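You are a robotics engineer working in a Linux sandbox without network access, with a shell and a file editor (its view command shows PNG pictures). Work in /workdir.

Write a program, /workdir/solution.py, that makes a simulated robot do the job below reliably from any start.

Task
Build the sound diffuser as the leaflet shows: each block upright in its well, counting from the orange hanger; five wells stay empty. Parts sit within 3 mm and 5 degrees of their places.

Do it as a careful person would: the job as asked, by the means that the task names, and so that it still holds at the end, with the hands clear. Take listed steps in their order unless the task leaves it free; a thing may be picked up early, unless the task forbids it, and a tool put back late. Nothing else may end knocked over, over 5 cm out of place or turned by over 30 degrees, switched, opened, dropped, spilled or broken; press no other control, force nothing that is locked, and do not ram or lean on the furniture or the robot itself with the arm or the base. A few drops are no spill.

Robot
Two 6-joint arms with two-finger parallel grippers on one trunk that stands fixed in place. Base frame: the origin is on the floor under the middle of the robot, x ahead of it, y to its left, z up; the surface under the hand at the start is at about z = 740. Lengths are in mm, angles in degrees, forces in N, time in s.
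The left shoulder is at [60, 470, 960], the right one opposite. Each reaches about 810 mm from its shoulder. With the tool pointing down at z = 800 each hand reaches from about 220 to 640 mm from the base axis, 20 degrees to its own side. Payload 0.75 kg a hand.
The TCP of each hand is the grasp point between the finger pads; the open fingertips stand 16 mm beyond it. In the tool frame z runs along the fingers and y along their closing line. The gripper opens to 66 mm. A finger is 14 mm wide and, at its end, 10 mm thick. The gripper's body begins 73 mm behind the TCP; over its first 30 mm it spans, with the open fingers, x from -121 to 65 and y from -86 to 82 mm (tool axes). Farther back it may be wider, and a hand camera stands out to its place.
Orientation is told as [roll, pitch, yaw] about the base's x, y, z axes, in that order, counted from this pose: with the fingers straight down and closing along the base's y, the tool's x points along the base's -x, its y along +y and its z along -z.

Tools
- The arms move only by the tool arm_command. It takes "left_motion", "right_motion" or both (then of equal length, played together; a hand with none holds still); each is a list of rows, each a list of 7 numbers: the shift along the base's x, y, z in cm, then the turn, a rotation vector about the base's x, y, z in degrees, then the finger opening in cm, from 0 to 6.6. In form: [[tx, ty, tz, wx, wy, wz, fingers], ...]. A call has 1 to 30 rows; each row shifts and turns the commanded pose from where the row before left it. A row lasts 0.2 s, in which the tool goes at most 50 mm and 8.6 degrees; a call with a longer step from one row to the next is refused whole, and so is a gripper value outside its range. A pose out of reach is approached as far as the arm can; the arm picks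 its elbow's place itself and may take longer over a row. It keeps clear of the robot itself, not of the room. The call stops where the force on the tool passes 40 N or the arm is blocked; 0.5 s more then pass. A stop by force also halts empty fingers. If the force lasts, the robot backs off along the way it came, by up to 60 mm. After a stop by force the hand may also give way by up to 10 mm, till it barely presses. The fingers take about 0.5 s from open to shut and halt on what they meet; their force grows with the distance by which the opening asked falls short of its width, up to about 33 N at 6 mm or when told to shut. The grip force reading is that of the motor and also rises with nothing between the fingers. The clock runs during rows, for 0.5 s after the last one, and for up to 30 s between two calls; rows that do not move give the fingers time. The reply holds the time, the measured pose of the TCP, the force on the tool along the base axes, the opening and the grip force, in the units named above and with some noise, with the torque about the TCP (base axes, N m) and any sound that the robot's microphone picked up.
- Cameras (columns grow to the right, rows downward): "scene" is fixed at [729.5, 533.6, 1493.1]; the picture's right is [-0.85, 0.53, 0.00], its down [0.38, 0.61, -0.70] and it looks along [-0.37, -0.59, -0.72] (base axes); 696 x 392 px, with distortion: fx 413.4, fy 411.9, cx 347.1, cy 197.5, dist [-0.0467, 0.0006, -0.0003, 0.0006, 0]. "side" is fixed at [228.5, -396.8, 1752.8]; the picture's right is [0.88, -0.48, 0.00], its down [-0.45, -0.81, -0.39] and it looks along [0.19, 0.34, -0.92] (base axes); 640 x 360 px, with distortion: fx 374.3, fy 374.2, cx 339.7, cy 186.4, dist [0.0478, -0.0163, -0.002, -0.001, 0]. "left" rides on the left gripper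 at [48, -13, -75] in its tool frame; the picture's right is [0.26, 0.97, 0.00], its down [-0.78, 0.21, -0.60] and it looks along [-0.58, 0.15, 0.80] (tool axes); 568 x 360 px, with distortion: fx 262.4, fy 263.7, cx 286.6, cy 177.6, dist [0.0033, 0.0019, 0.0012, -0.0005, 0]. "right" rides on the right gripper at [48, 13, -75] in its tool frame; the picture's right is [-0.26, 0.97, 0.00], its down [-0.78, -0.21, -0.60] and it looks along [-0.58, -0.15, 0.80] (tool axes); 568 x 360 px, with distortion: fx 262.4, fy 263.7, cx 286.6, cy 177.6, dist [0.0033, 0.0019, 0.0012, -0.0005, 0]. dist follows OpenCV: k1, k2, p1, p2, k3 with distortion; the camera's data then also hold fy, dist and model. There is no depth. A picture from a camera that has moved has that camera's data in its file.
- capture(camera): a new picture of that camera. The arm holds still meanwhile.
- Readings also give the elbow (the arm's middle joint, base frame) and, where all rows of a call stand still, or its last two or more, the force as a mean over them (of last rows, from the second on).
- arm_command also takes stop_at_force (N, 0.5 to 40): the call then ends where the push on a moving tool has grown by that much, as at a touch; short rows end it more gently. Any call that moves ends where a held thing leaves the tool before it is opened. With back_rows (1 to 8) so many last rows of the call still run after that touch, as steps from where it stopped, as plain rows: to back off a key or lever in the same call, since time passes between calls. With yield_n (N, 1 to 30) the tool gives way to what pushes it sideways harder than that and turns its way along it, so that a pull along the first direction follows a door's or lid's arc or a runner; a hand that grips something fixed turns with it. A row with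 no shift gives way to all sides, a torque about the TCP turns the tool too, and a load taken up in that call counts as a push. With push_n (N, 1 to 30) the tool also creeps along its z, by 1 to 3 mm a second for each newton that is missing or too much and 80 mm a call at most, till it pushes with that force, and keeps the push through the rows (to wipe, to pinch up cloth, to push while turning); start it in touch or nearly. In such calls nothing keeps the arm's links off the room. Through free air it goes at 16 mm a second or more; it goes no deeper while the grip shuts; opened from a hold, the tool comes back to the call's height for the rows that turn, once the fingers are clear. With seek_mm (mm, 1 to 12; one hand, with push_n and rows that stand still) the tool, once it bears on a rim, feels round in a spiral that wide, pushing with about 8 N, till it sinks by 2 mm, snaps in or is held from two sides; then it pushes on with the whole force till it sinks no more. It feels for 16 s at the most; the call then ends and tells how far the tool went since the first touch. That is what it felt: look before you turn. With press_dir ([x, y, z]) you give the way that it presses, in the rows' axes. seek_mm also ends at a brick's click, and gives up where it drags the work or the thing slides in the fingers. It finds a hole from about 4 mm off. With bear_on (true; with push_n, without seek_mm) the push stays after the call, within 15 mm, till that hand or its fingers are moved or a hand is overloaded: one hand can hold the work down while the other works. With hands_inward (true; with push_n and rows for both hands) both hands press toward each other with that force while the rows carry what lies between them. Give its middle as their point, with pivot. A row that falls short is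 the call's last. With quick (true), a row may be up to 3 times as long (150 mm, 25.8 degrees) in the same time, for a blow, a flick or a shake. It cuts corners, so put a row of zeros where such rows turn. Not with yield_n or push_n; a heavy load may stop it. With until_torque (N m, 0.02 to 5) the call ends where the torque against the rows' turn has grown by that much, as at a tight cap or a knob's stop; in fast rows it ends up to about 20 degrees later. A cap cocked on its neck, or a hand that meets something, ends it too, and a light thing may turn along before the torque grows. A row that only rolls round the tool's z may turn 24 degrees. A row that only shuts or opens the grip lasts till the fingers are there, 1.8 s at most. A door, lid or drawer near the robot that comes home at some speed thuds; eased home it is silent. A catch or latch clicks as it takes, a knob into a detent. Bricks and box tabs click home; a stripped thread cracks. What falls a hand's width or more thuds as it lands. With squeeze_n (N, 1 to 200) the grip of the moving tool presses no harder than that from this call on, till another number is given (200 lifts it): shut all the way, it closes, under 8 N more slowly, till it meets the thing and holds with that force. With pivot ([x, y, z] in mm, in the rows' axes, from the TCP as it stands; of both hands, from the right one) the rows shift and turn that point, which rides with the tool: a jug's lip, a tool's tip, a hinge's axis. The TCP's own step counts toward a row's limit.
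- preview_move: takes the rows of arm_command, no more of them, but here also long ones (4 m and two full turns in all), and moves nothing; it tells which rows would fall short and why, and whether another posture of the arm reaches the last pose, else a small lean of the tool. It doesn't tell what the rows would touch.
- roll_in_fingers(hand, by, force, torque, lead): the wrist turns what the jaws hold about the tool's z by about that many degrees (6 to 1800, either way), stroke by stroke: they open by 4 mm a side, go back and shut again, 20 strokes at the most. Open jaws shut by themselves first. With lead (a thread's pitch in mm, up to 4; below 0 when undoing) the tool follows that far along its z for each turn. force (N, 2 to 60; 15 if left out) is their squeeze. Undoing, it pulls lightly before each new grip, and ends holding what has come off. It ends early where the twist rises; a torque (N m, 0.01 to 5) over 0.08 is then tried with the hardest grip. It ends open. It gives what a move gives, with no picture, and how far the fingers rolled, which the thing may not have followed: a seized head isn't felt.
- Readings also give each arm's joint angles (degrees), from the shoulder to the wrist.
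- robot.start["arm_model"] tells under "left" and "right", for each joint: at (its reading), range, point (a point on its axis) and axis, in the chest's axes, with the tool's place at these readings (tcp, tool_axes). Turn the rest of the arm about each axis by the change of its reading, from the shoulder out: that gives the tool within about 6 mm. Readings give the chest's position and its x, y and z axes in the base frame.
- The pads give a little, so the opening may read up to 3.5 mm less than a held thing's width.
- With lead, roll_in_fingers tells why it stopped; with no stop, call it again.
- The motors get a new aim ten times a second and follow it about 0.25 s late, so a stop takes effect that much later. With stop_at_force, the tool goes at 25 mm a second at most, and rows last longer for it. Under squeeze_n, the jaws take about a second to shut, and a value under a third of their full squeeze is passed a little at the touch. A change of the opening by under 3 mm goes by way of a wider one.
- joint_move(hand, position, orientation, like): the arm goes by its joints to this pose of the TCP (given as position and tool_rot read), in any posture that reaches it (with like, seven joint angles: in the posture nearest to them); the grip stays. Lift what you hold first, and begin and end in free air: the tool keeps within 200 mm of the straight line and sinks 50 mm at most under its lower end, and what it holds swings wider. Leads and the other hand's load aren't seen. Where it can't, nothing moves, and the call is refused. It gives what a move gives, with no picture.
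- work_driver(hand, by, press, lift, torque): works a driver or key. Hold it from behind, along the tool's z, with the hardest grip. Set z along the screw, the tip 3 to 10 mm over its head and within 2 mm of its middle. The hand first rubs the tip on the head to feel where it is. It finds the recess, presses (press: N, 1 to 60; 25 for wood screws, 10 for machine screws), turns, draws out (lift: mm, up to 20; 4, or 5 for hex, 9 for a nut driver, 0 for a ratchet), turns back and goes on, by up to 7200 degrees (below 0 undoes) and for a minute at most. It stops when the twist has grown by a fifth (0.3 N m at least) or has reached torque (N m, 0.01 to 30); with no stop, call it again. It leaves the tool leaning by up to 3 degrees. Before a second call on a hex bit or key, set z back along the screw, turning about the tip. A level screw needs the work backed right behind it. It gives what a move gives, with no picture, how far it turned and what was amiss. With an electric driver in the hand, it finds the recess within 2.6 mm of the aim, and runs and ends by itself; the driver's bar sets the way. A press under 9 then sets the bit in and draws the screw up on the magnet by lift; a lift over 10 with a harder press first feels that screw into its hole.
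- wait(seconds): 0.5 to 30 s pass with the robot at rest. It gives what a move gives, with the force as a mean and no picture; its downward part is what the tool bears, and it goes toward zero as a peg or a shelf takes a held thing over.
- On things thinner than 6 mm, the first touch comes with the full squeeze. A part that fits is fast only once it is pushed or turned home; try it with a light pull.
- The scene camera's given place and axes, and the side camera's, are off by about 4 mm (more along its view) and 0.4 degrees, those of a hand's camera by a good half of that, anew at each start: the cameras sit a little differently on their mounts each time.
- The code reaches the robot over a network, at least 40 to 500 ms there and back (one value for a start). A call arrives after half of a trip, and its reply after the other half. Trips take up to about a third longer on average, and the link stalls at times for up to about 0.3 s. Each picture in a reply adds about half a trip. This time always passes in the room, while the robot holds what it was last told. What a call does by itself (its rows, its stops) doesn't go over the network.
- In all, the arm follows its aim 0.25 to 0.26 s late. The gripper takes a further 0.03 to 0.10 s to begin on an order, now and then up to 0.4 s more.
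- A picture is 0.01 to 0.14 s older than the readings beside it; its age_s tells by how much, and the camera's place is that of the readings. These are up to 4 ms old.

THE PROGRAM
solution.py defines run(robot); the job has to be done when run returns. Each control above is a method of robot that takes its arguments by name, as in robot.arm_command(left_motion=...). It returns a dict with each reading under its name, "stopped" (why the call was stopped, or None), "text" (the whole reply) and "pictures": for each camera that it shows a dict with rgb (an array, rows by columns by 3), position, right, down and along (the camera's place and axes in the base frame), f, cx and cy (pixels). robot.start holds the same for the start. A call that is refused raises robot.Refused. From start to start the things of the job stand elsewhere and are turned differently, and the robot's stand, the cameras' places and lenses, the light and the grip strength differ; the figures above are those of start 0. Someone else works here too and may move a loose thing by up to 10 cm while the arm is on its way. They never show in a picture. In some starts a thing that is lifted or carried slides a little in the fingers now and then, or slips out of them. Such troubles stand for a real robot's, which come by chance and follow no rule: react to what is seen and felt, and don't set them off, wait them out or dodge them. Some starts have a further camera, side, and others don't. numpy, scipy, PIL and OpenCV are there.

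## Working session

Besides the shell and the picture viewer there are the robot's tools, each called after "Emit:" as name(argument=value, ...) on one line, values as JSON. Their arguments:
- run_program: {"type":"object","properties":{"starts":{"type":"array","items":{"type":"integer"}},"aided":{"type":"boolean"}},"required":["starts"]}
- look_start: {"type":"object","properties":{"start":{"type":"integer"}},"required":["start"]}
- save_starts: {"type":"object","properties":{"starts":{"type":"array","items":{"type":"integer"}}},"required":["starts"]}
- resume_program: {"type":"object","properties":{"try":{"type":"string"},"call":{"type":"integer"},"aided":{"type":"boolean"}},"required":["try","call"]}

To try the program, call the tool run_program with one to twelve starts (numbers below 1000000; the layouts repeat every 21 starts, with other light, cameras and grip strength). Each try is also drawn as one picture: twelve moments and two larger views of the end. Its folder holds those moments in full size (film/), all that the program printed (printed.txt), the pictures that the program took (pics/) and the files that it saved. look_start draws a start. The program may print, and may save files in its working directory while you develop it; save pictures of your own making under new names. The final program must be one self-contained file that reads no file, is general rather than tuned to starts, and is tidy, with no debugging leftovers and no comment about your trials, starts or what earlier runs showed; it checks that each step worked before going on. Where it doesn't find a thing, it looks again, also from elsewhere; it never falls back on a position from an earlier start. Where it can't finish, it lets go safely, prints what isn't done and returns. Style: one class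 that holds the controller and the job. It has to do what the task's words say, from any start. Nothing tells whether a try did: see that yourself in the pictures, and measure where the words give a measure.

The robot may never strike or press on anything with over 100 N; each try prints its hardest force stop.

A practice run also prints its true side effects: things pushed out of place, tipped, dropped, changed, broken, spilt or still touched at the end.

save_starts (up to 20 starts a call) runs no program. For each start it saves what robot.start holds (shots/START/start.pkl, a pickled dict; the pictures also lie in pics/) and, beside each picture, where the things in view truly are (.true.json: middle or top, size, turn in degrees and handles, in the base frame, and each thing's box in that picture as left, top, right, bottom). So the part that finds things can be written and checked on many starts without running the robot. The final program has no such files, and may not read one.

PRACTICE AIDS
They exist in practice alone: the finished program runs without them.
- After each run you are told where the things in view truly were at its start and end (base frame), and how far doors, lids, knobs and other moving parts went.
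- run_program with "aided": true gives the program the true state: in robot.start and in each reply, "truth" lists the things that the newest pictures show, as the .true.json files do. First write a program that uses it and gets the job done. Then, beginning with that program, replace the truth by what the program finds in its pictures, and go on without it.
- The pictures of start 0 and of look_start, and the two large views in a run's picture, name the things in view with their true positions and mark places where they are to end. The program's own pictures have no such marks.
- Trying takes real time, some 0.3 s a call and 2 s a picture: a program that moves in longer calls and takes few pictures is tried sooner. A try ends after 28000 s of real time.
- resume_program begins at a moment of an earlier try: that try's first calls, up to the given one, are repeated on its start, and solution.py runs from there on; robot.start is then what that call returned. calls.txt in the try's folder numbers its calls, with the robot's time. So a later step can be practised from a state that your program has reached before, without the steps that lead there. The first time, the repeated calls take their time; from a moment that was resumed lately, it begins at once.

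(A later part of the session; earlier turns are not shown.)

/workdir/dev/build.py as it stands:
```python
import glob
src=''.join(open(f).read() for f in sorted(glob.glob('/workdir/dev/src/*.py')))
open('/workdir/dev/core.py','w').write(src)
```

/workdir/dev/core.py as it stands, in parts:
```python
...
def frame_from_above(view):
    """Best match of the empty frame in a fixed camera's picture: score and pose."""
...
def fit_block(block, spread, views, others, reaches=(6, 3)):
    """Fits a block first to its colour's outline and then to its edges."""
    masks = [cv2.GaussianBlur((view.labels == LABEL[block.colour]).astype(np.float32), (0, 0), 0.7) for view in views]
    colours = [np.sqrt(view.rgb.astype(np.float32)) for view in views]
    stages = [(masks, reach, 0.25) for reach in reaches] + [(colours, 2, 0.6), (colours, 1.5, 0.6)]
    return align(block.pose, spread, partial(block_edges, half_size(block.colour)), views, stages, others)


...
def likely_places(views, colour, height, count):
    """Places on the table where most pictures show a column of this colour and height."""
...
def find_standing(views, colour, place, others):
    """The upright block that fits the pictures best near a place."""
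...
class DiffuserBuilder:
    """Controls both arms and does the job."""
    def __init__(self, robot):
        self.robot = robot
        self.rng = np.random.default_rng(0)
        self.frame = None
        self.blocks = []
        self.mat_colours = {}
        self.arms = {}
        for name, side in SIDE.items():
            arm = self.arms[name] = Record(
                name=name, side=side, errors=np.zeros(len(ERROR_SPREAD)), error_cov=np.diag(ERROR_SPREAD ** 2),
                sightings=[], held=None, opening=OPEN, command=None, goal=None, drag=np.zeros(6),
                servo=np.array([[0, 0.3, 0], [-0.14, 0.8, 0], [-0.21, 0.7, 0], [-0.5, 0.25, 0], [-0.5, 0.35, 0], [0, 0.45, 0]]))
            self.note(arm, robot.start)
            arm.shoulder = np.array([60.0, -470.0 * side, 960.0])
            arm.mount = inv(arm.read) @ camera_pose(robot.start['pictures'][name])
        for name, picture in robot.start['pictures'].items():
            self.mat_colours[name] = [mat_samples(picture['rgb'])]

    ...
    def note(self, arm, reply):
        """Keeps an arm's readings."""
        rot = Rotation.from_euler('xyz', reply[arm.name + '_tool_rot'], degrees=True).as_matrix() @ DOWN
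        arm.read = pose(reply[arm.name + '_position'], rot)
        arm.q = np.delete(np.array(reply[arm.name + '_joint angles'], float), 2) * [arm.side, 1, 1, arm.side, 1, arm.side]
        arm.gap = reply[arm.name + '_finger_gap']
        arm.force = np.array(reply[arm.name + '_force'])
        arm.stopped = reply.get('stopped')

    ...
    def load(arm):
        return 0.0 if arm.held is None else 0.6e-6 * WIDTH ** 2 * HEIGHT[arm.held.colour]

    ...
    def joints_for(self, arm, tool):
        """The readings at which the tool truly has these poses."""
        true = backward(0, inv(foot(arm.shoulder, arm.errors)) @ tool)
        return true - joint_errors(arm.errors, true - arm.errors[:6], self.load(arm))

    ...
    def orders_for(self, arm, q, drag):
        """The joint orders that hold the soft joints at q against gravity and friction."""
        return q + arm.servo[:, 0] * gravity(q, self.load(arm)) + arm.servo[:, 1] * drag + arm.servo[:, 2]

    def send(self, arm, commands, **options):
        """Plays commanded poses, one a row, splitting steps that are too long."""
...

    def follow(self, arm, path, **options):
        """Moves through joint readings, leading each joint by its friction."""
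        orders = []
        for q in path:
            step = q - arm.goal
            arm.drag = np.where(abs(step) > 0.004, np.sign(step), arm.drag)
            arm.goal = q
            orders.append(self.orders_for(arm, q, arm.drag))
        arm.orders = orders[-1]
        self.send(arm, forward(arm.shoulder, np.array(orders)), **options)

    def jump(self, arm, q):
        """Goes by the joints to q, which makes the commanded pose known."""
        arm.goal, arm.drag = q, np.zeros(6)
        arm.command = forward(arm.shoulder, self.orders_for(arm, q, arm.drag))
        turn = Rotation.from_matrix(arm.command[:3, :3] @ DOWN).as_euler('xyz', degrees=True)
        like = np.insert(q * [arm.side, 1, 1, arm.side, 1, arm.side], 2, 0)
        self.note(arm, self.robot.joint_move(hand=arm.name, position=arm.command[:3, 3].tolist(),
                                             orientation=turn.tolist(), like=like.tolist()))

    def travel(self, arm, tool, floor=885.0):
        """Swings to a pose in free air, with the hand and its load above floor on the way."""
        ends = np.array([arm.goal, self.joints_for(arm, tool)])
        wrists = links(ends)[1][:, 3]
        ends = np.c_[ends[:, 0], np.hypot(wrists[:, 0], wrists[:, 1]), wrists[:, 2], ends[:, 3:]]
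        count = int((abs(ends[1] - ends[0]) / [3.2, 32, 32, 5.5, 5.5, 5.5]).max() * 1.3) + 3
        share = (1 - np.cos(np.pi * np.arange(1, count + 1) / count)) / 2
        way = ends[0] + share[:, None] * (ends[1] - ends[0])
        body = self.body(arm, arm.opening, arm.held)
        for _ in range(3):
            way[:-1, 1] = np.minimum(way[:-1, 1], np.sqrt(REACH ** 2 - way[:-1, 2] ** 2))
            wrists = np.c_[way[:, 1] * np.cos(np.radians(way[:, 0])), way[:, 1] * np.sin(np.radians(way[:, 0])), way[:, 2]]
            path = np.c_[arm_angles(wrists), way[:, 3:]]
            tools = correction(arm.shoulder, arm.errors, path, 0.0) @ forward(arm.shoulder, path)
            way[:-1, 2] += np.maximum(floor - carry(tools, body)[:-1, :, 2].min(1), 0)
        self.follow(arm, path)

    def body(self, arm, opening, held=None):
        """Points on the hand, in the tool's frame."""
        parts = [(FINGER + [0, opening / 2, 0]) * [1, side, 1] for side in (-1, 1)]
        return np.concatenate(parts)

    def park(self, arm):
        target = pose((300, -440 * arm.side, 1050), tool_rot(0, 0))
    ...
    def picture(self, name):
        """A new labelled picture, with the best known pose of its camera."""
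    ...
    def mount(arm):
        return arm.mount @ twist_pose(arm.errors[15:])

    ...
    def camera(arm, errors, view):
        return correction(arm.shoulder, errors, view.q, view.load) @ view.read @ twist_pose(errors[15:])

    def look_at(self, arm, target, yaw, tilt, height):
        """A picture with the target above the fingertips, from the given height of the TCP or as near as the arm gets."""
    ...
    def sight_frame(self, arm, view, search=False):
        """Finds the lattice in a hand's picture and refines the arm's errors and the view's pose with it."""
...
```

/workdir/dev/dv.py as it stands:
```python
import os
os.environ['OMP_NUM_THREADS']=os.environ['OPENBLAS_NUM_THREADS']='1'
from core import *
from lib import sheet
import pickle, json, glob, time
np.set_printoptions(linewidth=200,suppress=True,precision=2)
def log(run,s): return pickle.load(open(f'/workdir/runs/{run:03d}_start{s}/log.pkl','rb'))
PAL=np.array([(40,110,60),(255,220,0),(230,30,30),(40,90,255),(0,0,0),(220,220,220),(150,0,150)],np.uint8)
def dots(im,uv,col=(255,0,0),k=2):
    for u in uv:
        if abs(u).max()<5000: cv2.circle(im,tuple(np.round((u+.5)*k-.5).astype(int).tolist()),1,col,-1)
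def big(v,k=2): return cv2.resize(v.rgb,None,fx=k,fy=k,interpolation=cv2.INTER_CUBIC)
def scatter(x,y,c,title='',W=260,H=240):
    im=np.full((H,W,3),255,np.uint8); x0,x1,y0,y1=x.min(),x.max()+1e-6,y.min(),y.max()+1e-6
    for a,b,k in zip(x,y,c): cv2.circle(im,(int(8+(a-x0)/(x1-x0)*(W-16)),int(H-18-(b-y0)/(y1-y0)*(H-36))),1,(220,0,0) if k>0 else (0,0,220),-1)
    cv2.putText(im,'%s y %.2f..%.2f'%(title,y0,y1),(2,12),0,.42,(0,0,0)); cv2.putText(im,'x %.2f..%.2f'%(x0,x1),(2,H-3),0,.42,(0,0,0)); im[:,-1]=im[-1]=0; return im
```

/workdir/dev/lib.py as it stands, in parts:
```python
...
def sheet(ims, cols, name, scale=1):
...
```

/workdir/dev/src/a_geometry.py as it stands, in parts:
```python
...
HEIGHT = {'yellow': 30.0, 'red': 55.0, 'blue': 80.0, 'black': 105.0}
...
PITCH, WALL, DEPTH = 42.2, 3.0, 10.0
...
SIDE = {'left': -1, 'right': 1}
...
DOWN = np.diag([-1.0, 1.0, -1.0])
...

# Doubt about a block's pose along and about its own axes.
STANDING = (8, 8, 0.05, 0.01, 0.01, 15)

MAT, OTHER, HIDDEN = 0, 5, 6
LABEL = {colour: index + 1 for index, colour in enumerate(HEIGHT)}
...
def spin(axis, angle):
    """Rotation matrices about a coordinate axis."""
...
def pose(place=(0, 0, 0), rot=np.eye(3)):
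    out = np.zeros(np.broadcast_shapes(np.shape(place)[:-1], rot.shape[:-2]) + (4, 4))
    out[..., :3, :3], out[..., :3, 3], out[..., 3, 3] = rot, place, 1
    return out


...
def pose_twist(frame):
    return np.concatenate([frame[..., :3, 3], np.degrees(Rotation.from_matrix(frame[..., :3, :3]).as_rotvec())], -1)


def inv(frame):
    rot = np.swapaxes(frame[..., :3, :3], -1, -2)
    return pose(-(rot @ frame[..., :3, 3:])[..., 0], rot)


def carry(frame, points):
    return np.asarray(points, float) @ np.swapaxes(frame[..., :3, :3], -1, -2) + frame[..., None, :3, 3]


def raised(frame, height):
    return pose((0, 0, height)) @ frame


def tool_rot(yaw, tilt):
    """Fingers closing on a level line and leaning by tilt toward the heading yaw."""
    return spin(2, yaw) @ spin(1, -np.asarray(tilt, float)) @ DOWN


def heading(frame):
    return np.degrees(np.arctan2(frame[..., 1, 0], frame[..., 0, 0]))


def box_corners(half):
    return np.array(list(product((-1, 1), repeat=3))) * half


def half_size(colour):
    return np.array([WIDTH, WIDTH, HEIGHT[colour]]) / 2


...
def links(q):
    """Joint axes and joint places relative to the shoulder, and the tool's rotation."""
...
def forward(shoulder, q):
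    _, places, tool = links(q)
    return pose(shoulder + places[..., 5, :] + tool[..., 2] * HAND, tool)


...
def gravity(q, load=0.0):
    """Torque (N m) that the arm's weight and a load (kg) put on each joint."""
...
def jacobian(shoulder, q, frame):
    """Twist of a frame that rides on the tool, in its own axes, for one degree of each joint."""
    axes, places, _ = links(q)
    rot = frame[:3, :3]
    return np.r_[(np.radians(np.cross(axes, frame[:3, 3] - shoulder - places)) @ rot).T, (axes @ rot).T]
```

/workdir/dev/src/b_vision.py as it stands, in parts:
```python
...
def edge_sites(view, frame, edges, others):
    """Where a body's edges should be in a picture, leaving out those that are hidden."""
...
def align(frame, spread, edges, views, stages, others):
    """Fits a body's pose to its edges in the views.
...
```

```bash
cd /workdir/dev; cat > z.py <<'E'
from dv import *
a=np.loadtxt('../runs/009_start1/out.txt'); o0=np.array([46.45,32.48,66.74,-15.95,65.36,51.37]); T=[]
for r in a:
    q=r[7:13]+o0; ax,pl,R=links(q); p=forward(0,q)[:3,3]; T.append((np.cross(ax,p-pl)/1000)@r[13:16]+ax@r[16:19])
T=np.array(T); d=a[:,1:7]-a[:,7:13]; k=a[:,0]==7; E=[]
for j in range(6):
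    x=np.polyfit(T[k,j],d[k,j],1); E.append(np.polyval(x,T[:,j])-d[:,j]); print(j,x,E[-1][k].std().round(2),T[:,j].min().round(2),T[:,j].max().round(2))
E=np.array(E).T
for i in range(21): print('%3d'%(a[i,5]*100),*['%4d'%(x*100) for x in E[i,1:3]],'%5.2f'%T[i,4],'%3d'%(a[i,11]*100),'  |  %3d'%(a[i+21,3]*100),*['%4d'%(x*100) for x in E[i+21,1:3]],'%5.2f'%T[i+21,4],'%3d'%(a[i+21,11]*100))
E
python z.py
```

```text
0 [ 0.21 -0.08] 0.1 -0.79 0.68
1 [ 0.01 -0.56] 0.15 -2.22 1.71
2 [-0.16 -0.53] 0.11 -2.22 3.93
3 [ 0.4  -0.03] 0.05 -0.31 0.42
4 [ 0.07 -0.04] 0.08 -1.23 2.58
5 [-3.98 -0.15] 0.11 -0.13 0.08
 15    0    0  1.92  19   |   15   32   16 -1.13 -46
 30    3   30  0.44 -10   |   30   30    0 -0.79 -51
 45    1    9  1.19  20   |   45   35   12 -1.03 -57
 60    5    6  1.14  43   |   60   35   22 -1.17 -57
 75    4   18  0.65  43   |   75   35   -6 -0.67 -48
 90    7    1  1.08  74   |   90   31    5 -0.83 -57
105    4   -7  1.88 105   |  105   37   -4 -0.65 -47
120    7    4  1.22 107   |  120   40  -24 -0.58 -31
135    6  -11  1.93 131   |  135   33   -2 -0.63 -55
120    8  -10  1.65 132   |  120   34   -5  0.01 -49
105   29  -63  2.58 156   |  105   38  -43  1.87  -2
 90   27   23 -0.69  70   |   90   39   -1  0.80 -31
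 75   22  -56  2.40 125   |   75   38  -16  1.83 -28
 60   25  -58  2.21 129   |   60   39   37 -0.16 -56
 45   27    3 -0.23  47   |   45   41    4  1.46 -47
 30   29    2 -0.17  46   |   30   40   -5  2.03 -31
 15   27  -13  0.50  44   |   15   42    5  1.39 -31
  0   34    4 -0.71  11   |    0   38    1  1.92 -31
-15   32  -23  0.64   7   |  -15   39   15  1.35 -30
-30   33  -28  0.65   7   |  -30   40    1  2.07 -27
-45   31  -18  0.56 -18   |  -45   39    9  1.15 -40
```

```bash
cd /workdir/dev
python - <<'E'
p='/workdir/dev/src/a_geometry.py'; s=open(p).read()
s=s.replace("# Doubt about a block's","""# How far each soft joint's order must lead it: per N m of gravity, and against friction.
SAG = np.array([0, -0.21, -0.25, -0.75, -0.35, 0])
FRICTION = np.array([0.3, 0.7, 0.42, 0.13, 0.1, 0.32])

# Doubt about a block's""").replace("STANDING = (8, 8, 0.05, 0.01, 0.01, 15)\n","STANDING = (8, 8, 0.05, 0.01, 0.01, 15)\nHELD = (3, 1, 3, 0.3, 3, 0.5)\n")
s=s.replace("""def heading(""","""def between(start, end, share):
    \"\"\"Poses on the straight way from start to end.\"\"\"
    turn = Rotation.from_matrix(end[:3, :3] @ start[:3, :3].T).as_rotvec()
    return pose(start[:3, 3] + share[:, None] * (end[:3, 3] - start[:3, 3]),
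                Rotation.from_rotvec(share[:, None] * turn).as_matrix() @ start[:3, :3])


def eased(count):
    return (1 - np.cos(np.pi * np.arange(1, count + 1) / count)) / 2


def grasp(colour, tilt):
    \"\"\"Pose of the tool in an upright block's frame, gripping its top above the next lower colour.\"\"\"
    depth = 15.0 if colour == 'yellow' else 20.0
    cos, sin = np.cos(np.radians(tilt)), np.sin(np.radians(tilt))
    return pose(np.stack([-7 * sin, 0 * sin, HEIGHT[colour] / 2 - depth + 16 * cos + 5 * abs(sin)], -1), tool_rot(0, tilt))


def heading(""")
open(p,'w').write(s)
p='/workdir/dev/src/c_class.py'; s=open(p).read()
a=s.index("                servo=np.array"); b=s.index("            self.note(arm, robot.start)")
s=s[:a]+"                lead=np.array([0, 0.35, 0.55, 0, 0, 0]))\n"+s[b:]
s=s.replace("q + arm.servo[:, 0] * gravity(q, self.load(arm)) + arm.servo[:, 1] * drag + arm.servo[:, 2]","q + SAG * gravity(q, self.load(arm)) + FRICTION * drag + arm.lead")
a=s.index("    def follow("); b=s.index("    def jump(")
s=s[:a]+'''    def follow(self, arm, path, learn=0.3, **options):
        """Moves through joint readings, leading each joint by its friction, and learns from where it ends."""
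        orders, before = [], arm.q
        for q in path:
            ahead = path[-1] - before
            arm.drag = np.where((abs(q - before) > 0.002) & (abs(path[-1] - arm.q) + abs(ahead) > 0.1), np.sign(q - before), arm.drag)
            orders.append(self.orders_for(arm, q, arm.drag))
            before = q
        arm.goal = path[-1]
        self.send(arm, forward(arm.shoulder, np.array(orders)), **options)
        arm.lead = arm.lead + learn * np.clip(arm.goal - arm.q, -0.6, 0.6)

    def glide(self, arm, tool, step=10.0, **options):
        """Goes straight to a true pose, by about step mm a row."""
        start = self.tool(arm)
        twist = pose_twist(inv(start) @ tool)
        count = int(max(np.linalg.norm(twist[:3]) / step, np.linalg.norm(twist[3:]) / 3)) + 3
        self.follow(arm, self.joints_for(arm, between(start, tool, eased(count))), **options)

    def settle(self, arm, tool, point, within, tries=6):
        """Corrects the pose until a point of the tool's frame is over its place."""
        for _ in range(tries):
            now = self.tool(arm)
            miss = (carry(now, [point]) - carry(tool, [point]))[0]
            if np.hypot(*miss[:2]) < within and abs(miss[2]) < 2 * within and np.linalg.norm(pose_twist(inv(now) @ tool)[3:]) < within:
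                return True
            self.glide(arm, tool, learn=0.5)
        return False

    def set_fingers(self, arm, opening):
        arm.opening = opening
        self.send(arm, [arm.command] * 4)

'''+s[b:]
s=s.replace("ends = np.array([arm.goal, self","ends = np.array([arm.q, self").replace("        share = (1 - np.cos(np.pi * np.arange(1, count + 1) / count)) / 2\n        way = ends[0] + share[:, None] *","        way = ends[0] + eased(count)[:, None] *")
s=s.replace("""        return np.concatenate(parts)

    def park""","""        if held is not None:
            parts.append(carry(arm.grip, box_corners(half_size(held.colour))))
        return np.concatenate(parts)

    def park""")
s=s.replace("""        arm.gap = reply[""","""        steps = jacobian(arm.shoulder, arm.q, arm.read)
        arm.q += np.linalg.solve(steps.T @ steps + np.eye(6), steps.T @ pose_twist(inv(forward(arm.shoulder, arm.q)) @ arm.read))
        arm.gap = reply[""").replace("""            self.note(arm, robot.start)
            arm.shoulder = np.array([60.0, -470.0 * side, 960.0])
""","""            arm.shoulder = np.array([60.0, -470.0 * side, 960.0])
            self.note(arm, robot.start)
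""")
s+='''
    def calibrate(self, arm):
        """Looks at the frame from many postures; returns the views."""
        views = []
        for yaw, tilt, height in CALIBRATION:
            view = self.look_at(arm, self.frame[:3, 3], yaw * arm.side, tilt, height)
            if view is not None:
                self.sight_frame(arm, view, search=True)
                views.append(view)
        for view in views:
            view.pose = self.camera(arm, arm.errors, view)
        return views

    def well_pose(self, well, colour, quarter):
        row, column = well
        return self.frame @ pose(((2 - row) * PITCH, (2 - column) * PITCH, HEIGHT[colour] / 2 - DEPTH), spin(2, 90 * quarter))
'''
open(p,'w').write(s)
p='/workdir/dev/src/a_geometry.py'; s=open(p).read()
s=s.replace("# Doubt about a block's","""# Postures for looking at the frame: heading toward the other arm's side, tilt and height of the TCP.
CALIBRATION = ((45, 0, 1010), (45, -18, 990), (0, 0, 960), (-30, 10, 930), (0, 30, 915), (20, -10, 910), (45, 35, 950),
               (45, 15, 905), (90, 30, 915), (90, 0, 960), (120, 0, 920), (70, -10, 905))

# Doubt about a block's""")
open(p,'w').write(s)
E
python build.py
cat > ex.py <<'E'
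from dv import *
OUT=open('out.txt','w') if 'runs' in os.getcwd() else None
def P(*a): print(*a,file=OUT,flush=True)
def setup(robot,hands):
    b=DiffuserBuilder(robot)
    for arm in b.arms.values(): b.park(arm)
    fixed=[b.picture(n) for n in robot.start['pictures'] if n not in SIDE]
    sc,b.frame=max((frame_from_above(v) for v in fixed),key=lambda x:x[0]); V=[]
    for h in hands: V+=b.calibrate(b.arms[h])
    for c in HEIGHT:
        for p in likely_places(V,c,HEIGHT[c],6):
            k=find_standing(V,c,p,b.blocks)
            if k.votes[0]>max(100,4*k.votes[1]): b.blocks.append(k)
    return b,V
def others(b,k): return [o for o in b.blocks if o is not k]
def pick(b,arm,k,tilt):
    az=np.degrees(np.arctan2(*(k.pose[:2,3]-arm.shoulder[:2])[::-1])); n=round((az-heading(k.pose))/90); k.pose=k.pose@pose(rot=spin(2,90*n)); g=grasp(k.colour,tilt)
    b.travel(arm,raised(k.pose@g,900-(k.pose@g)[2,3])); b.glide(arm,raised(k.pose@g,45)); v=b.picture(arm.name)
    f=fit_block(k,STANDING,[v],others(b,k)); P('look',pose_twist(inv(k.pose)@f.pose),f.matched,f.shown); k.pose=f.pose
    b.glide(arm,k.pose@g,step=6); b.settle(arm,k.pose@g,(0,0,0),1.5); P('at',pose_twist(inv(k.pose@g)@b.tool(arm)))
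    b.set_fingers(arm,28); arm.grip=inv(b.tool(arm))@k.pose; P('gap',arm.gap); held(b,arm,k,'closed')
    arm.held=k; b.glide(arm,raised(b.tool(arm),890-k.pose[2,3]+HEIGHT[k.colour]/2),step=15); held(b,arm,k,'lifted')
def held(b,arm,k,tag=None,sight=False):
    v=b.picture(arm.name); k.pose=b.tool(arm)@arm.grip
    if sight: v.ok=b.sight_frame(arm,v)
    tool=v.pose@inv(b.mount(arm)); k.pose=tool@arm.grip
    f=fit_block(k,HELD,[v],others(b,k),(10,5,3)); g=inv(tool)@f.pose
    if tag: P(tag,'change',pose_twist(inv(arm.grip)@g),'grip',pose_twist(g@pose(rot=DOWN)),f.matched,f.shown,np.sqrt(np.diag(f.cov)))
    arm.grip=g; k.pose=f.pose; v.block=f.pose; v.colour=k.colour; v.tag=tag; KEEP.append(v); return v
KEEP=[]
def foot_off(b,k,W,T=None): return pose_twist(inv(W@pose((0,0,-HEIGHT[k.colour]/2)))@(k.pose if T is None else T)@pose((0,0,-HEIGHT[k.colour]/2)))
E
cat > /workdir/solution.py <<'E'
import sys
sys.path.insert(0,'/workdir/dev')
from ex import *
def run(robot):
    b,V=setup(robot,['left']); arm=b.arms['left']; rng=np.random.default_rng(0)
    P([(k.colour,k.pose[:2,3].round().tolist()) for k in b.blocks])
    k=min((k for k in b.blocks if k.colour=='yellow'),key=lambda k:np.linalg.norm(k.pose[:2,3]-[430,250]))
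    pick(b,arm,k,0); W=b.well_pose((3,1),k.colour,0); bottom=carry(arm.grip,[(0,0,-HEIGHT[k.colour]/2)])[0]
    b.travel(arm,raised(W@inv(arm.grip),130))
    offs=[(0,0),(0,0),(0,0),(1,0),(-1,0),(0,1),(0,-1),(2,0),(-2,0),(0,2),(0,-2),(2,2)]
    for d in offs:
        T=pose((*d,14))@W@inv(arm.grip); b.glide(arm,T,step=6); e0=foot_off(b,k,W,b.tool(arm)@arm.grip); ok=b.settle(arm,T,bottom,.7); e1=foot_off(b,k,W,b.tool(arm)@arm.grip)
        v=held(b,arm,k,None,True); P('aim',d,'first',e0[:3],ok,e1[:3],'seen',foot_off(b,k,W),v.ok)
        b.glide(arm,raised(T,-15),step=1.5,learn=0); e=foot_off(b,k,W,b.tool(arm)@arm.grip); f=arm.force; v=held(b,arm,k,None,False); P('      down',e,f,arm.stopped,'seen',foot_off(b,k,W))
        b.glide(arm,raised(T,12),step=4,learn=0)
    for d in [(2,0),(-2,2),(0,-3),(3,3)]:
        T=pose((*d,12))@W@inv(arm.grip); b.glide(arm,T,step=6); b.settle(arm,T,bottom,.7); v=held(b,arm,k,None,True); P('seek',d,foot_off(b,k,W))
        r=robot.arm_command(left_motion=[[0]*6+[2.8]]*3,push_n=8,seek_mm=5,press_dir=[0,0,-1]); b.note(arm,r); P({x:r[x] for x in r if not x.startswith(('left','right','chest','text','pic'))})
        v=held(b,arm,k,None,False); P('     ',foot_off(b,k,W),arm.force)
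        b.note(arm,robot.arm_command(left_motion=[[0,0,.5,0,0,0,2.8]]*9)); b.jump(arm,b.joints_for(arm,raised(T,30)))
    pickle.dump((KEEP,b.frame,arm),open('log.pkl','wb'))
E
```

```text
(no output)
```

Emit:
run_program(starts=[1])

```text
start 1: the program ran to its end; ended at 304 s after 147 calls; force stops 0; side effects: block yellow is still touched; picture: runs/010_start1/film.png
truly, at the start (base frame, mm): diffuser block middle [338.0, 325.0, 780.0], turned 42.0 degrees; diffuser block middle [562.0, -198.0, 767.0], turned 90.0 degrees; diffuser block middle [443.0, -170.0, 792.0], turned 62.0 degrees; diffuser block middle [296.0, -38.0, 755.0], turned 8.0 degrees; diffuser block middle [429.0, 266.0, 755.0], turned 141.0 degrees; diffuser block middle [646.0, -226.0, 792.0], turned -37.0 degrees; diffuser block middle [618.0, 302.0, 780.0], turned -142.0 degrees; diffuser block middle [488.0, -281.0, 767.0], turned 21.0 degrees; diffuser block middle [343.0, -281.0, 792.0], turned -35.0 degrees; diffuser block middle [645.0, -366.0, 767.0], turned -128.0 degrees; diffuser block middle [314.0, 123.0, 755.0], turned 13.0 degrees; diffuser block middle [549.0, 290.0, 780.0], turned 164.0 degrees; diffuser block middle [669.0, 143.0, 780.0], turned 175.0 degrees; diffuser block middle [688.0, 224.0, 755.0], turned -96.0 degrees; diffuser block middle [534.0, -130.0, 767.0], turned -127.0 degrees; diffuser block middle [725.0, -294.0, 792.0], turned 68.0 degrees
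truly, at the end (base frame, mm): diffuser block middle [338.0, 325.0, 780.0], turned 42.0 degrees; diffuser block middle [562.0, -198.0, 767.0], turned 90.0 degrees; diffuser block middle [443.0, -170.0, 792.0], turned 62.0 degrees; diffuser block middle [296.0, -38.0, 755.0], turned 8.0 degrees; diffuser block middle [419.0, 66.0, 812.0], turned -179.0 degrees; diffuser block middle [646.0, -226.0, 792.0], turned -37.0 degrees; diffuser block middle [618.0, 302.0, 780.0], turned -142.0 degrees; diffuser block middle [488.0, -281.0, 767.0], turned 21.0 degrees; diffuser block middle [343.0, -281.0, 792.0], turned -35.0 degrees; diffuser block middle [645.0, -366.0, 767.0], turned -128.0 degrees; diffuser block middle [314.0, 123.0, 755.0], turned 13.0 degrees; diffuser block middle [549.0, 290.0, 780.0], turned 164.0 degrees; diffuser block middle [669.0, 143.0, 780.0], turned 175.0 degrees; diffuser block middle [688.0, 224.0, 755.0], turned -96.0 degrees; diffuser block middle [534.0, -130.0, 767.0], turned -127.0 degrees; diffuser block middle [725.0, -294.0, 792.0], turned 68.0 degrees
```

```bash
cd /workdir/runs/010_start1; cat out.txt
```

```text
[('yellow', [430.0, 271.0]), ('yellow', [315.0, 127.0]), ('yellow', [296.0, -34.0]), ('yellow', [691.0, 229.0]), ('red', [373.0, -176.0]), ('red', [648.0, -366.0]), ('red', [490.0, -280.0]), ('blue', [671.0, 147.0]), ('blue', [551.0, 295.0]), ('blue', [566.0, 227.0]), ('blue', [620.0, 306.0]), ('black', [649.0, 12.0]), ('black', [444.0, -167.0]), ('black', [650.0, -225.0]), ('black', [729.0, -293.0]), ('black', [343.0, -278.0])]
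look [-0.24 -0.93 -0.01 -0.    0.   -0.22] 54 59
at [ 0.17 -0.88  1.51 -0.11  0.16  0.27]
gap 37.2
closed change [ 1.06 -1.03 -2.78  0.15 -0.29 -1.36] grip [-1.93  0.27 16.26 -0.05 -0.35  1.  ] 35 44 [0.39 0.16 0.76 0.26 0.32 0.31]
lifted change [ 0.06 -0.37 -0.14  0.12  0.03 -0.41] grip [-1.99 -0.1  16.4  -0.16 -0.32  1.4 ] 39 44 [0.37 0.15 0.74 0.26 0.27 0.24]
aim (0, 0) first [ 0.9  -0.35 15.04] True [-0.12 -0.35 14.92] seen [ 0.77  0.35 14.07  0.05  0.13 -0.55] True
      down [ 1.45 -0.33  1.21 -0.12 -0.21 -0.38] [ 1.8 -0.9  2.5] None seen [ 2.12 -0.18  0.97 -0.3  -2.13 -0.03]
aim (0, 0) first [ 1.21  0.87 14.95] True [-0.07  0.68 12.72] seen [-0.4   0.98 12.5   0.02  1.91  0.21] True
      down [ 1.65  0.01  1.1  -0.18  1.67  0.35] [ 2.1 -2.4  2.8] None seen [ 1.5   0.16  1.56 -0.28  2.05  0.11]
aim (0, 0) first [ 0.32 -0.73 13.4 ] True [-0.13 -0.34 13.2 ] seen [-0.09 -0.02 13.03 -0.17  0.01 -0.25] True
      down [-0.12 -1.43  5.48 -0.09 -0.29 -0.13] [ 1.4 -1.5  8. ] None seen [-0.37 -1.33  6.03 -0.28  0.33  0.01]
aim (1, 0) first [ 2.37 -0.61 16.97] True [ 1.58 -0.16 14.95] seen [ 1.71 -0.06 14.69 -0.01  0.14  0.2 ] True
      down [ 0.02 -1.45  5.66 -0.19  0.16 -0.05] [-2.3  4.7  8.4] None seen [-0.15 -1.23  5.96 -0.26  0.69  0.23]
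aim (-1, 0) first [-1.73 -0.67 13.65] True [-0.96  0.27 13.17] seen [-0.67  0.57 13.19 -0.06 -0.14  0.12] True
      down [ 0.1  -0.5   5.73 -0.44 -0.19 -0.26] [-3.6  2.8  7.7] None seen [ 0.08 -0.2   6.07 -0.51  0.01 -0.15]
aim (0, 1) first [ 0.86  0.46 17.73] False [ 0.36  1.11 15.51] seen [ 0.64  1.43 15.69 -0.17 -0.26  0.09] True
      down [ 1.82  0.48  0.52 -0.43 -0.3   0.09] [-0.9  1.2  3.2] None seen [ 2.83  0.66  0.3  -0.41 -2.68  0.26]
aim (0, -1) first [-1.03 -2.75 14.7 ] True [-0.24 -1.61 13.97] seen [-0.77 -0.93 13.76  0.06  2.23 -0.12] True
      down [ 1.72  0.65  1.05 -0.16  1.89  0.06] [-4.7  3.1  3.5] None seen [ 1.77  0.55  1.4  -0.14  0.44  0.21]
aim (2, 0) first [ 2.06  0.1  15.04] True [ 2.06  0.1  15.04] seen [ 2.17  0.66 14.17 -0.07  1.6   0.04] True
      down [ 1.68  0.84 -0.98 -0.14  1.3  -0.46] [0.1 0.1 2.3] None seen [ 2.98  1.04 -1.59 -0.1  -2.48 -0.12]
aim (-2, 0) first [-1.97  0.13 14.93] True [-1.97  0.13 14.93] seen [-3.28  0.49 14.54  0.19  3.44 -0.38] True
      down [-3.43  0.49  4.6  -0.06  3.5   0.17] [-4.1  3.7  7.2] None seen [-3.52  0.84  4.5  -0.17  3.67  0.12]
aim (0, 2) first [-0.55  1.92 12.79] True [-0.55  1.92 12.79] seen [-0.32  1.95 13.28 -0.09  0.24 -0.14] True
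      down [ 1.34  0.39  2.58 -0.61 -0.52 -0.03] [-3.3  4.7  4.2] None seen [ 2.04  1.13  2.13 -0.57 -1.87 -0.12]
aim (0, -2) first [-0.13 -0.81 15.  ] True [ 0.15 -1.42 12.87] seen [-0.33 -1.4  13.1  -0.01  1.93 -0.24] True
      down [-0.11 -0.94  5.25  0.38  1.82 -0.26] [-4.7  7.3 10.9] None seen [ 0.34 -0.66  5.29  0.2   0.92 -0.23]
aim (2, 2) first [ 3.94  2.09 16.08] True [ 2.03  2.58 14.04] seen [ 2.09  2.12 14.6  -0.1  -0.29  0.24] True
      down [ 4.13  0.77  6.02 -0.37 -0.7   0.48] [ 2.7 -4.6  7.9] None seen [ 4.47  1.54  5.81 -0.34 -0.81  0.3 ]
seek (2, 0) [ 2.8   0.57 11.83  0.16 -0.76 -0.34]
{'stopped': 'stopped in row 3 (left hand): it sank and bears again, or is held from two sides; the commanded pose is now the measured one', 'time_s': 226.4, 'the left tool went since the first touch': [0.2, 0.2, -11.9], 'stopped in row 3 (left hand)': 'it sank and bears again, or is held from two sides; the commanded pose is now the measured one'}
      [ 5.04  0.04 -5.39  0.11 -5.9   0.  ] [-2.9  3.3  1.4]
seek (-2, 2) [-3.52  1.82 12.77 -0.25  3.85  0.29]
{'stopped': None, 'time_s': 251.4, 'the left tool went since the first touch': [-2.4, 8.2, 0.7]}
      [ 1.    8.12 -4.04 -3.32 -4.26 -0.75] [ 12.5 -16.9   8. ]
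seek (0, -3) [-1.48 -2.4  13.07 -0.22  4.43  0.03]
{'stopped': None, 'time_s': 275.9, 'the left tool went since the first touch': [2.2, -1.4, -3.9]}
      [ 3.49 -5.66  6.59 -0.96  0.31 -0.73] [-13.8  10.6   9.8]
seek (3, 3) [ 3.5   2.8  12.79 -0.16 -0.14  0.01]
{'stopped': None, 'time_s': 300.1, 'the left tool went since the first touch': [4.9, -0.8, -2.0]}
      [ 8.45  1.84  6.99 -1.08 -0.59  0.98] [12.7 -8.5  8.3]
```

```bash
cd /workdir/dev; cat > z.py <<'E'
from ex import *
K,frame,arm=log(10,1); ims=[]
for i,v in enumerate(K):
    k=Record(colour=v.colour,pose=v.block); grey=[v.rgb.mean(2,dtype=np.float32)]
    f=align(frame,[6]*3+[2]*3,lattice_edges,[v],[(grey,r,15) for r in(8,6,4,2.5,1.5,1.5)],[k])
    if i>1 and i%2 or i>25: print(i,f.matched,f.shown,pose_twist(inv(frame)@f.pose),'blk',pose_twist(inv(f.pose@pose((-42.2,42.2,-10)))@v.block@pose((0,0,-15))))
    if i in(0,2,3,7):
        im=big(v,2); p,uv,n,o=edge_sites(v,v.block,partial(block_edges,half_size(v.colour)),[]); dots(im,uv); dots(im,edge_sites(v,f.pose,lattice_edges,[k])[1],(0,0,255)); ims.append(im[:600,150:1050])
sheet(ims,2,'z.png')
E
python z.py
```

```text
3 127 148 [-0.22 -0.03  0.23  0.02  0.11  0.03] blk [ 2.38 -0.12  0.65 -0.32 -2.24 -0.06]
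5 111 132 [-0.05  0.04  0.36  0.02  0.1   0.02] blk [ 1.58  0.13  1.12 -0.29  1.95  0.1 ]
7 133 155 [-0.08 -0.05  0.2  -0.    0.1  -0.01] blk [-0.28 -1.29  5.76 -0.27  0.23  0.02]
9 135 155 [0.09 0.06 0.2  0.01 0.07 0.01] blk [-0.23 -1.29  5.69 -0.27  0.61  0.23]
11 127 151 [ 0.01 -0.04  0.11  0.01  0.08  0.02] blk [ 0.08 -0.16  5.9  -0.52 -0.07 -0.17]
13 118 139 [-0.02  0.15  0.03  0.02  0.07  0.05] blk [ 2.89  0.54  0.2  -0.43 -2.75  0.21]
15 111 132 [-0.04  0.32  0.04 -0.    0.07  0.06] blk [ 1.87  0.27  1.32 -0.14  0.37  0.15]
17 120 143 [-0.13  0.17 -0.02 -0.02  0.04  0.03] blk [ 3.14  0.9  -1.58 -0.08 -2.52 -0.15]
19 119 141 [ 0.09  0.34 -0.09 -0.02  0.02  0.01] blk [-3.6   0.52  4.58 -0.14  3.66  0.11]
21 123 142 [-0.15  0.3  -0.09 -0.01  0.04  0.03] blk [ 2.21  0.85  2.2  -0.57 -1.91 -0.14]
23 130 151 [ 0.08  0.21 -0.03  0.02  0.04  0.03] blk [ 0.29 -0.85  5.27  0.18  0.88 -0.26]
25 123 144 [-0.15  0.3   0.11 -0.01  0.02  0.04] blk [ 4.66  1.27  5.7  -0.33 -0.83  0.26]
26 115 135 [ 0.   -0.01 -0.01  0.05  0.04  0.03] blk [ 2.82  0.6  11.78  0.11 -0.8  -0.37]
27 114 133 [ 0.15  0.13 -0.36  0.1   0.03  0.06] blk [ 4.94 -0.07 -5.12  0.   -5.93 -0.05]
28 127 148 [-1.45  1.98 -0.04  0.04  0.    0.13] blk [-1.99 -0.05 12.78 -0.28  3.85  0.17]
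29 57 118 [-2.68 -1.95 -0.18  0.18 -0.05 -0.27] blk [ 3.43  9.84 -4.   -3.5  -4.22 -0.47]
30 28 143 [-7.57  1.21  7.25  0.07 -1.31 -0.8 ] blk [ 5.47 -4.12  6.6  -0.32  5.74  0.83]
31 22 139 [-5.97  2.15  5.1  -0.75 -1.92 -1.92] blk [ 8.07 -8.83  3.06 -0.22  2.22  1.21]
32 20 139 [ 5.29 -4.2  -6.81  1.52 -4.47  1.36] blk [ 0.22  8.3  21.63 -1.68  4.33 -1.34]
33 23 134 [-5.2  -0.2   3.2  -0.83 -2.6  -2.27] blk [11.69  0.94  5.76 -0.21  1.98  3.27]
```

View /workdir/dev/z.png

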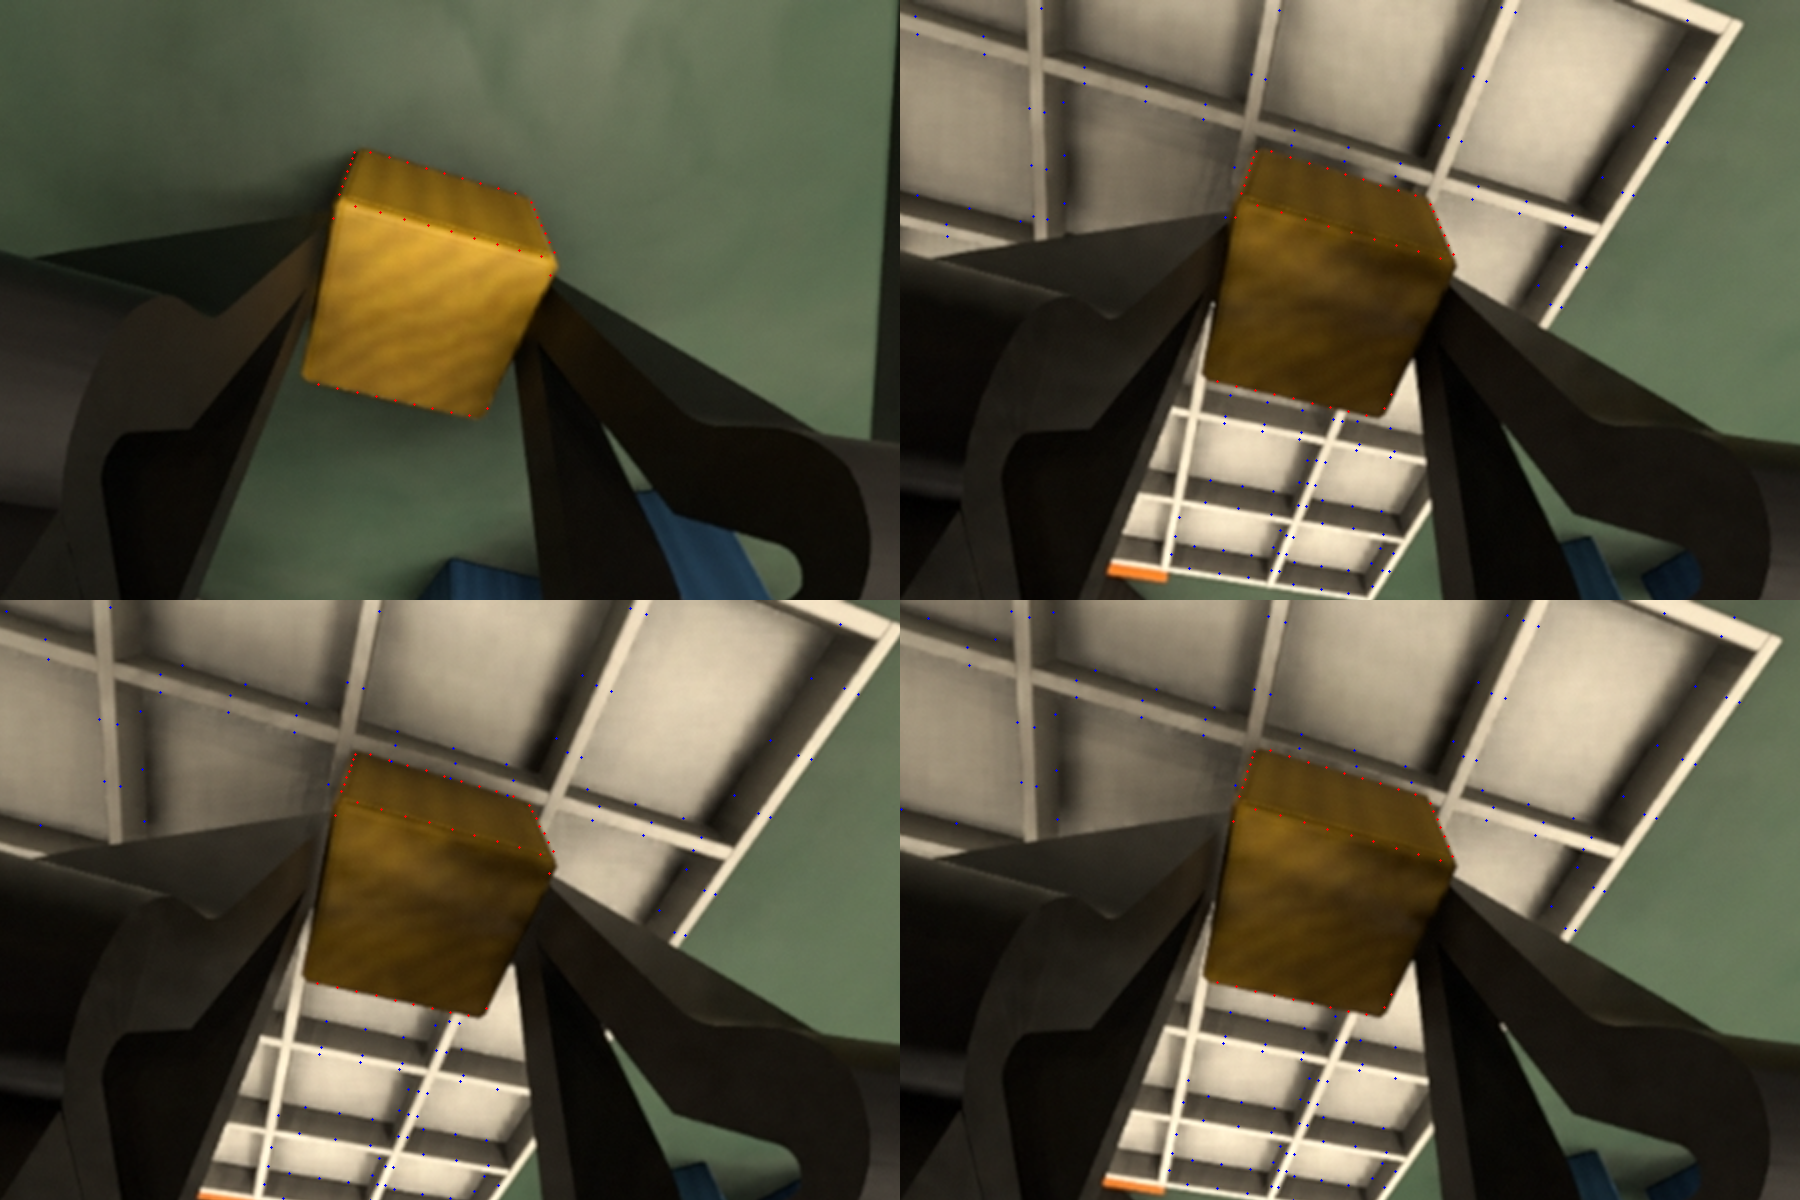

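```bash
cd /workdir/dev
cat > /workdir/solution.py <<'E'
import sys
sys.path.insert(0,'/workdir/dev')
from ex import *
def run(robot):
    b=DiffuserBuilder(robot); arm=b.arms['right']
    b.jump(arm,b.joints_for(arm,pose((480,-100,930),tool_rot(0,20))))
    o=b.orders_for(arm,arm.goal,0); o0=o.copy(); E=np.eye(6)
    def go(*qs): b.send(arm,[forward(arm.shoulder,q) for q in qs]); return int(100*(arm.q-o)[4])
    ramp=[.15]*7+[-.15]*9+[.15]*2
    for name,f in (('toggle',lambda:go(o+E[5]*.8,o)),('toggle2',lambda:go(o+E[5]*2,o)),('zeros',lambda:go(o,o,o,o))):
        R=[]
        for d in ramp: o[4]+=d; R.append(f())
        P(name,R,arm.q-o)
    R=[]
    for d in ramp:
        o[4]+=d; go(o); R.append((int(100*(arm.q-o)[4]),go(o)))
    P('again',R)
    R=[]
    for d in [.6,.6,.6,-.6,-.6,-.6,-.6,.6,1.2,-1.2,1.2,-1.2]: o[4]+=d; R.append(go(o))
    P('big',R)
E
```

```text
(no output)
```

Emit:
run_program(starts=[1])

```text
start 1: the program ran to its end; ended at 112 s after 103 calls; force stops 0; side effects: none; picture: runs/011_start1/film.png
truly, at the start (base frame, mm): diffuser block middle [338.0, 325.0, 780.0], turned 42.0 degrees; diffuser block middle [562.0, -198.0, 767.0], turned 90.0 degrees; diffuser block middle [443.0, -170.0, 792.0], turned 62.0 degrees; diffuser block middle [296.0, -38.0, 755.0], turned 8.0 degrees; diffuser block middle [429.0, 266.0, 755.0], turned 141.0 degrees; diffuser block middle [646.0, -226.0, 792.0], turned -37.0 degrees; diffuser block middle [618.0, 302.0, 780.0], turned -142.0 degrees; diffuser block middle [488.0, -281.0, 767.0], turned 21.0 degrees; diffuser block middle [343.0, -281.0, 792.0], turned -35.0 degrees; diffuser block middle [645.0, -366.0, 767.0], turned -128.0 degrees; diffuser block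 middle [314.0, 123.0, 755.0], turned 13.0 degrees; diffuser block middle [549.0, 290.0, 780.0], turned 164.0 degrees; diffuser block middle [669.0, 143.0, 780.0], turned 175.0 degrees; diffuser block middle [688.0, 224.0, 755.0], turned -96.0 degrees; diffuser block middle [534.0, -130.0, 767.0], turned -127.0 degrees; diffuser block middle [725.0, -294.0, 792.0], turned 68.0 degrees
truly, at the end (base frame, mm): diffuser block middle [338.0, 325.0, 780.0], turned 42.0 degrees; diffuser block middle [562.0, -198.0, 767.0], turned 90.0 degrees; diffuser block middle [443.0, -170.0, 792.0], turned 62.0 degrees; diffuser block middle [296.0, -38.0, 755.0], turned 8.0 degrees; diffuser block middle [429.0, 266.0, 755.0], turned 141.0 degrees; diffuser block middle [646.0, -226.0, 792.0], turned -37.0 degrees; diffuser block middle [618.0, 302.0, 780.0], turned -142.0 degrees; diffuser block middle [488.0, -281.0, 767.0], turned 21.0 degrees; diffuser block middle [343.0, -281.0, 792.0], turned -35.0 degrees; diffuser block middle [645.0, -366.0, 767.0], turned -128.0 degrees; diffuser block middle [314.0, 123.0, 755.0], turned 13.0 degrees; diffuser block middle [549.0, 290.0, 780.0], turned 164.0 degrees; diffuser block middle [669.0, 143.0, 780.0], turned 175.0 degrees; diffuser block middle [688.0, 224.0, 755.0], turned -96.0 degrees; diffuser block middle [534.0, -130.0, 767.0], turned -127.0 degrees; diffuser block middle [725.0, -294.0, 792.0], turned 68.0 degrees
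```

```bash
cd /workdir/runs/011_start1; cat out.txt
```

```text
toggle [32, 0, 30, 13, -11, 45, 9, 24, 29, 17, 11, 18, 9, 25, 21, 14, 26, 22] [-0.04  0.84  0.54  0.13  0.22  0.23]
toggle2 [6, 28, 20, 6, -2, 36, 20, 3, -19, -13, -2, -26, 29, 9, -12, -5, 7, 53] [-0.03  0.89  0.55  0.15  0.54  0.38]
zeros [41, 7, -21, -33, 0, -37, 17, 50, 70, 32, 46, 24, 59, -5, 17, 35, 7, 24] [-0.01  1.01  0.43  0.1   0.25  0.06]
again [(13, 13), (2, 4), (26, 35), (13, 5), (-11, -10), (24, 24), (15, 15), (30, 30), (59, 58), (36, 36), (52, 52), (68, 67), (20, 17), (32, 36), (30, 29), (41, 44), (29, 29), (4, 7)]
big [0, -2, -6, 13, 5, 54, 53, 39, 46, 7, -28, 73]
```

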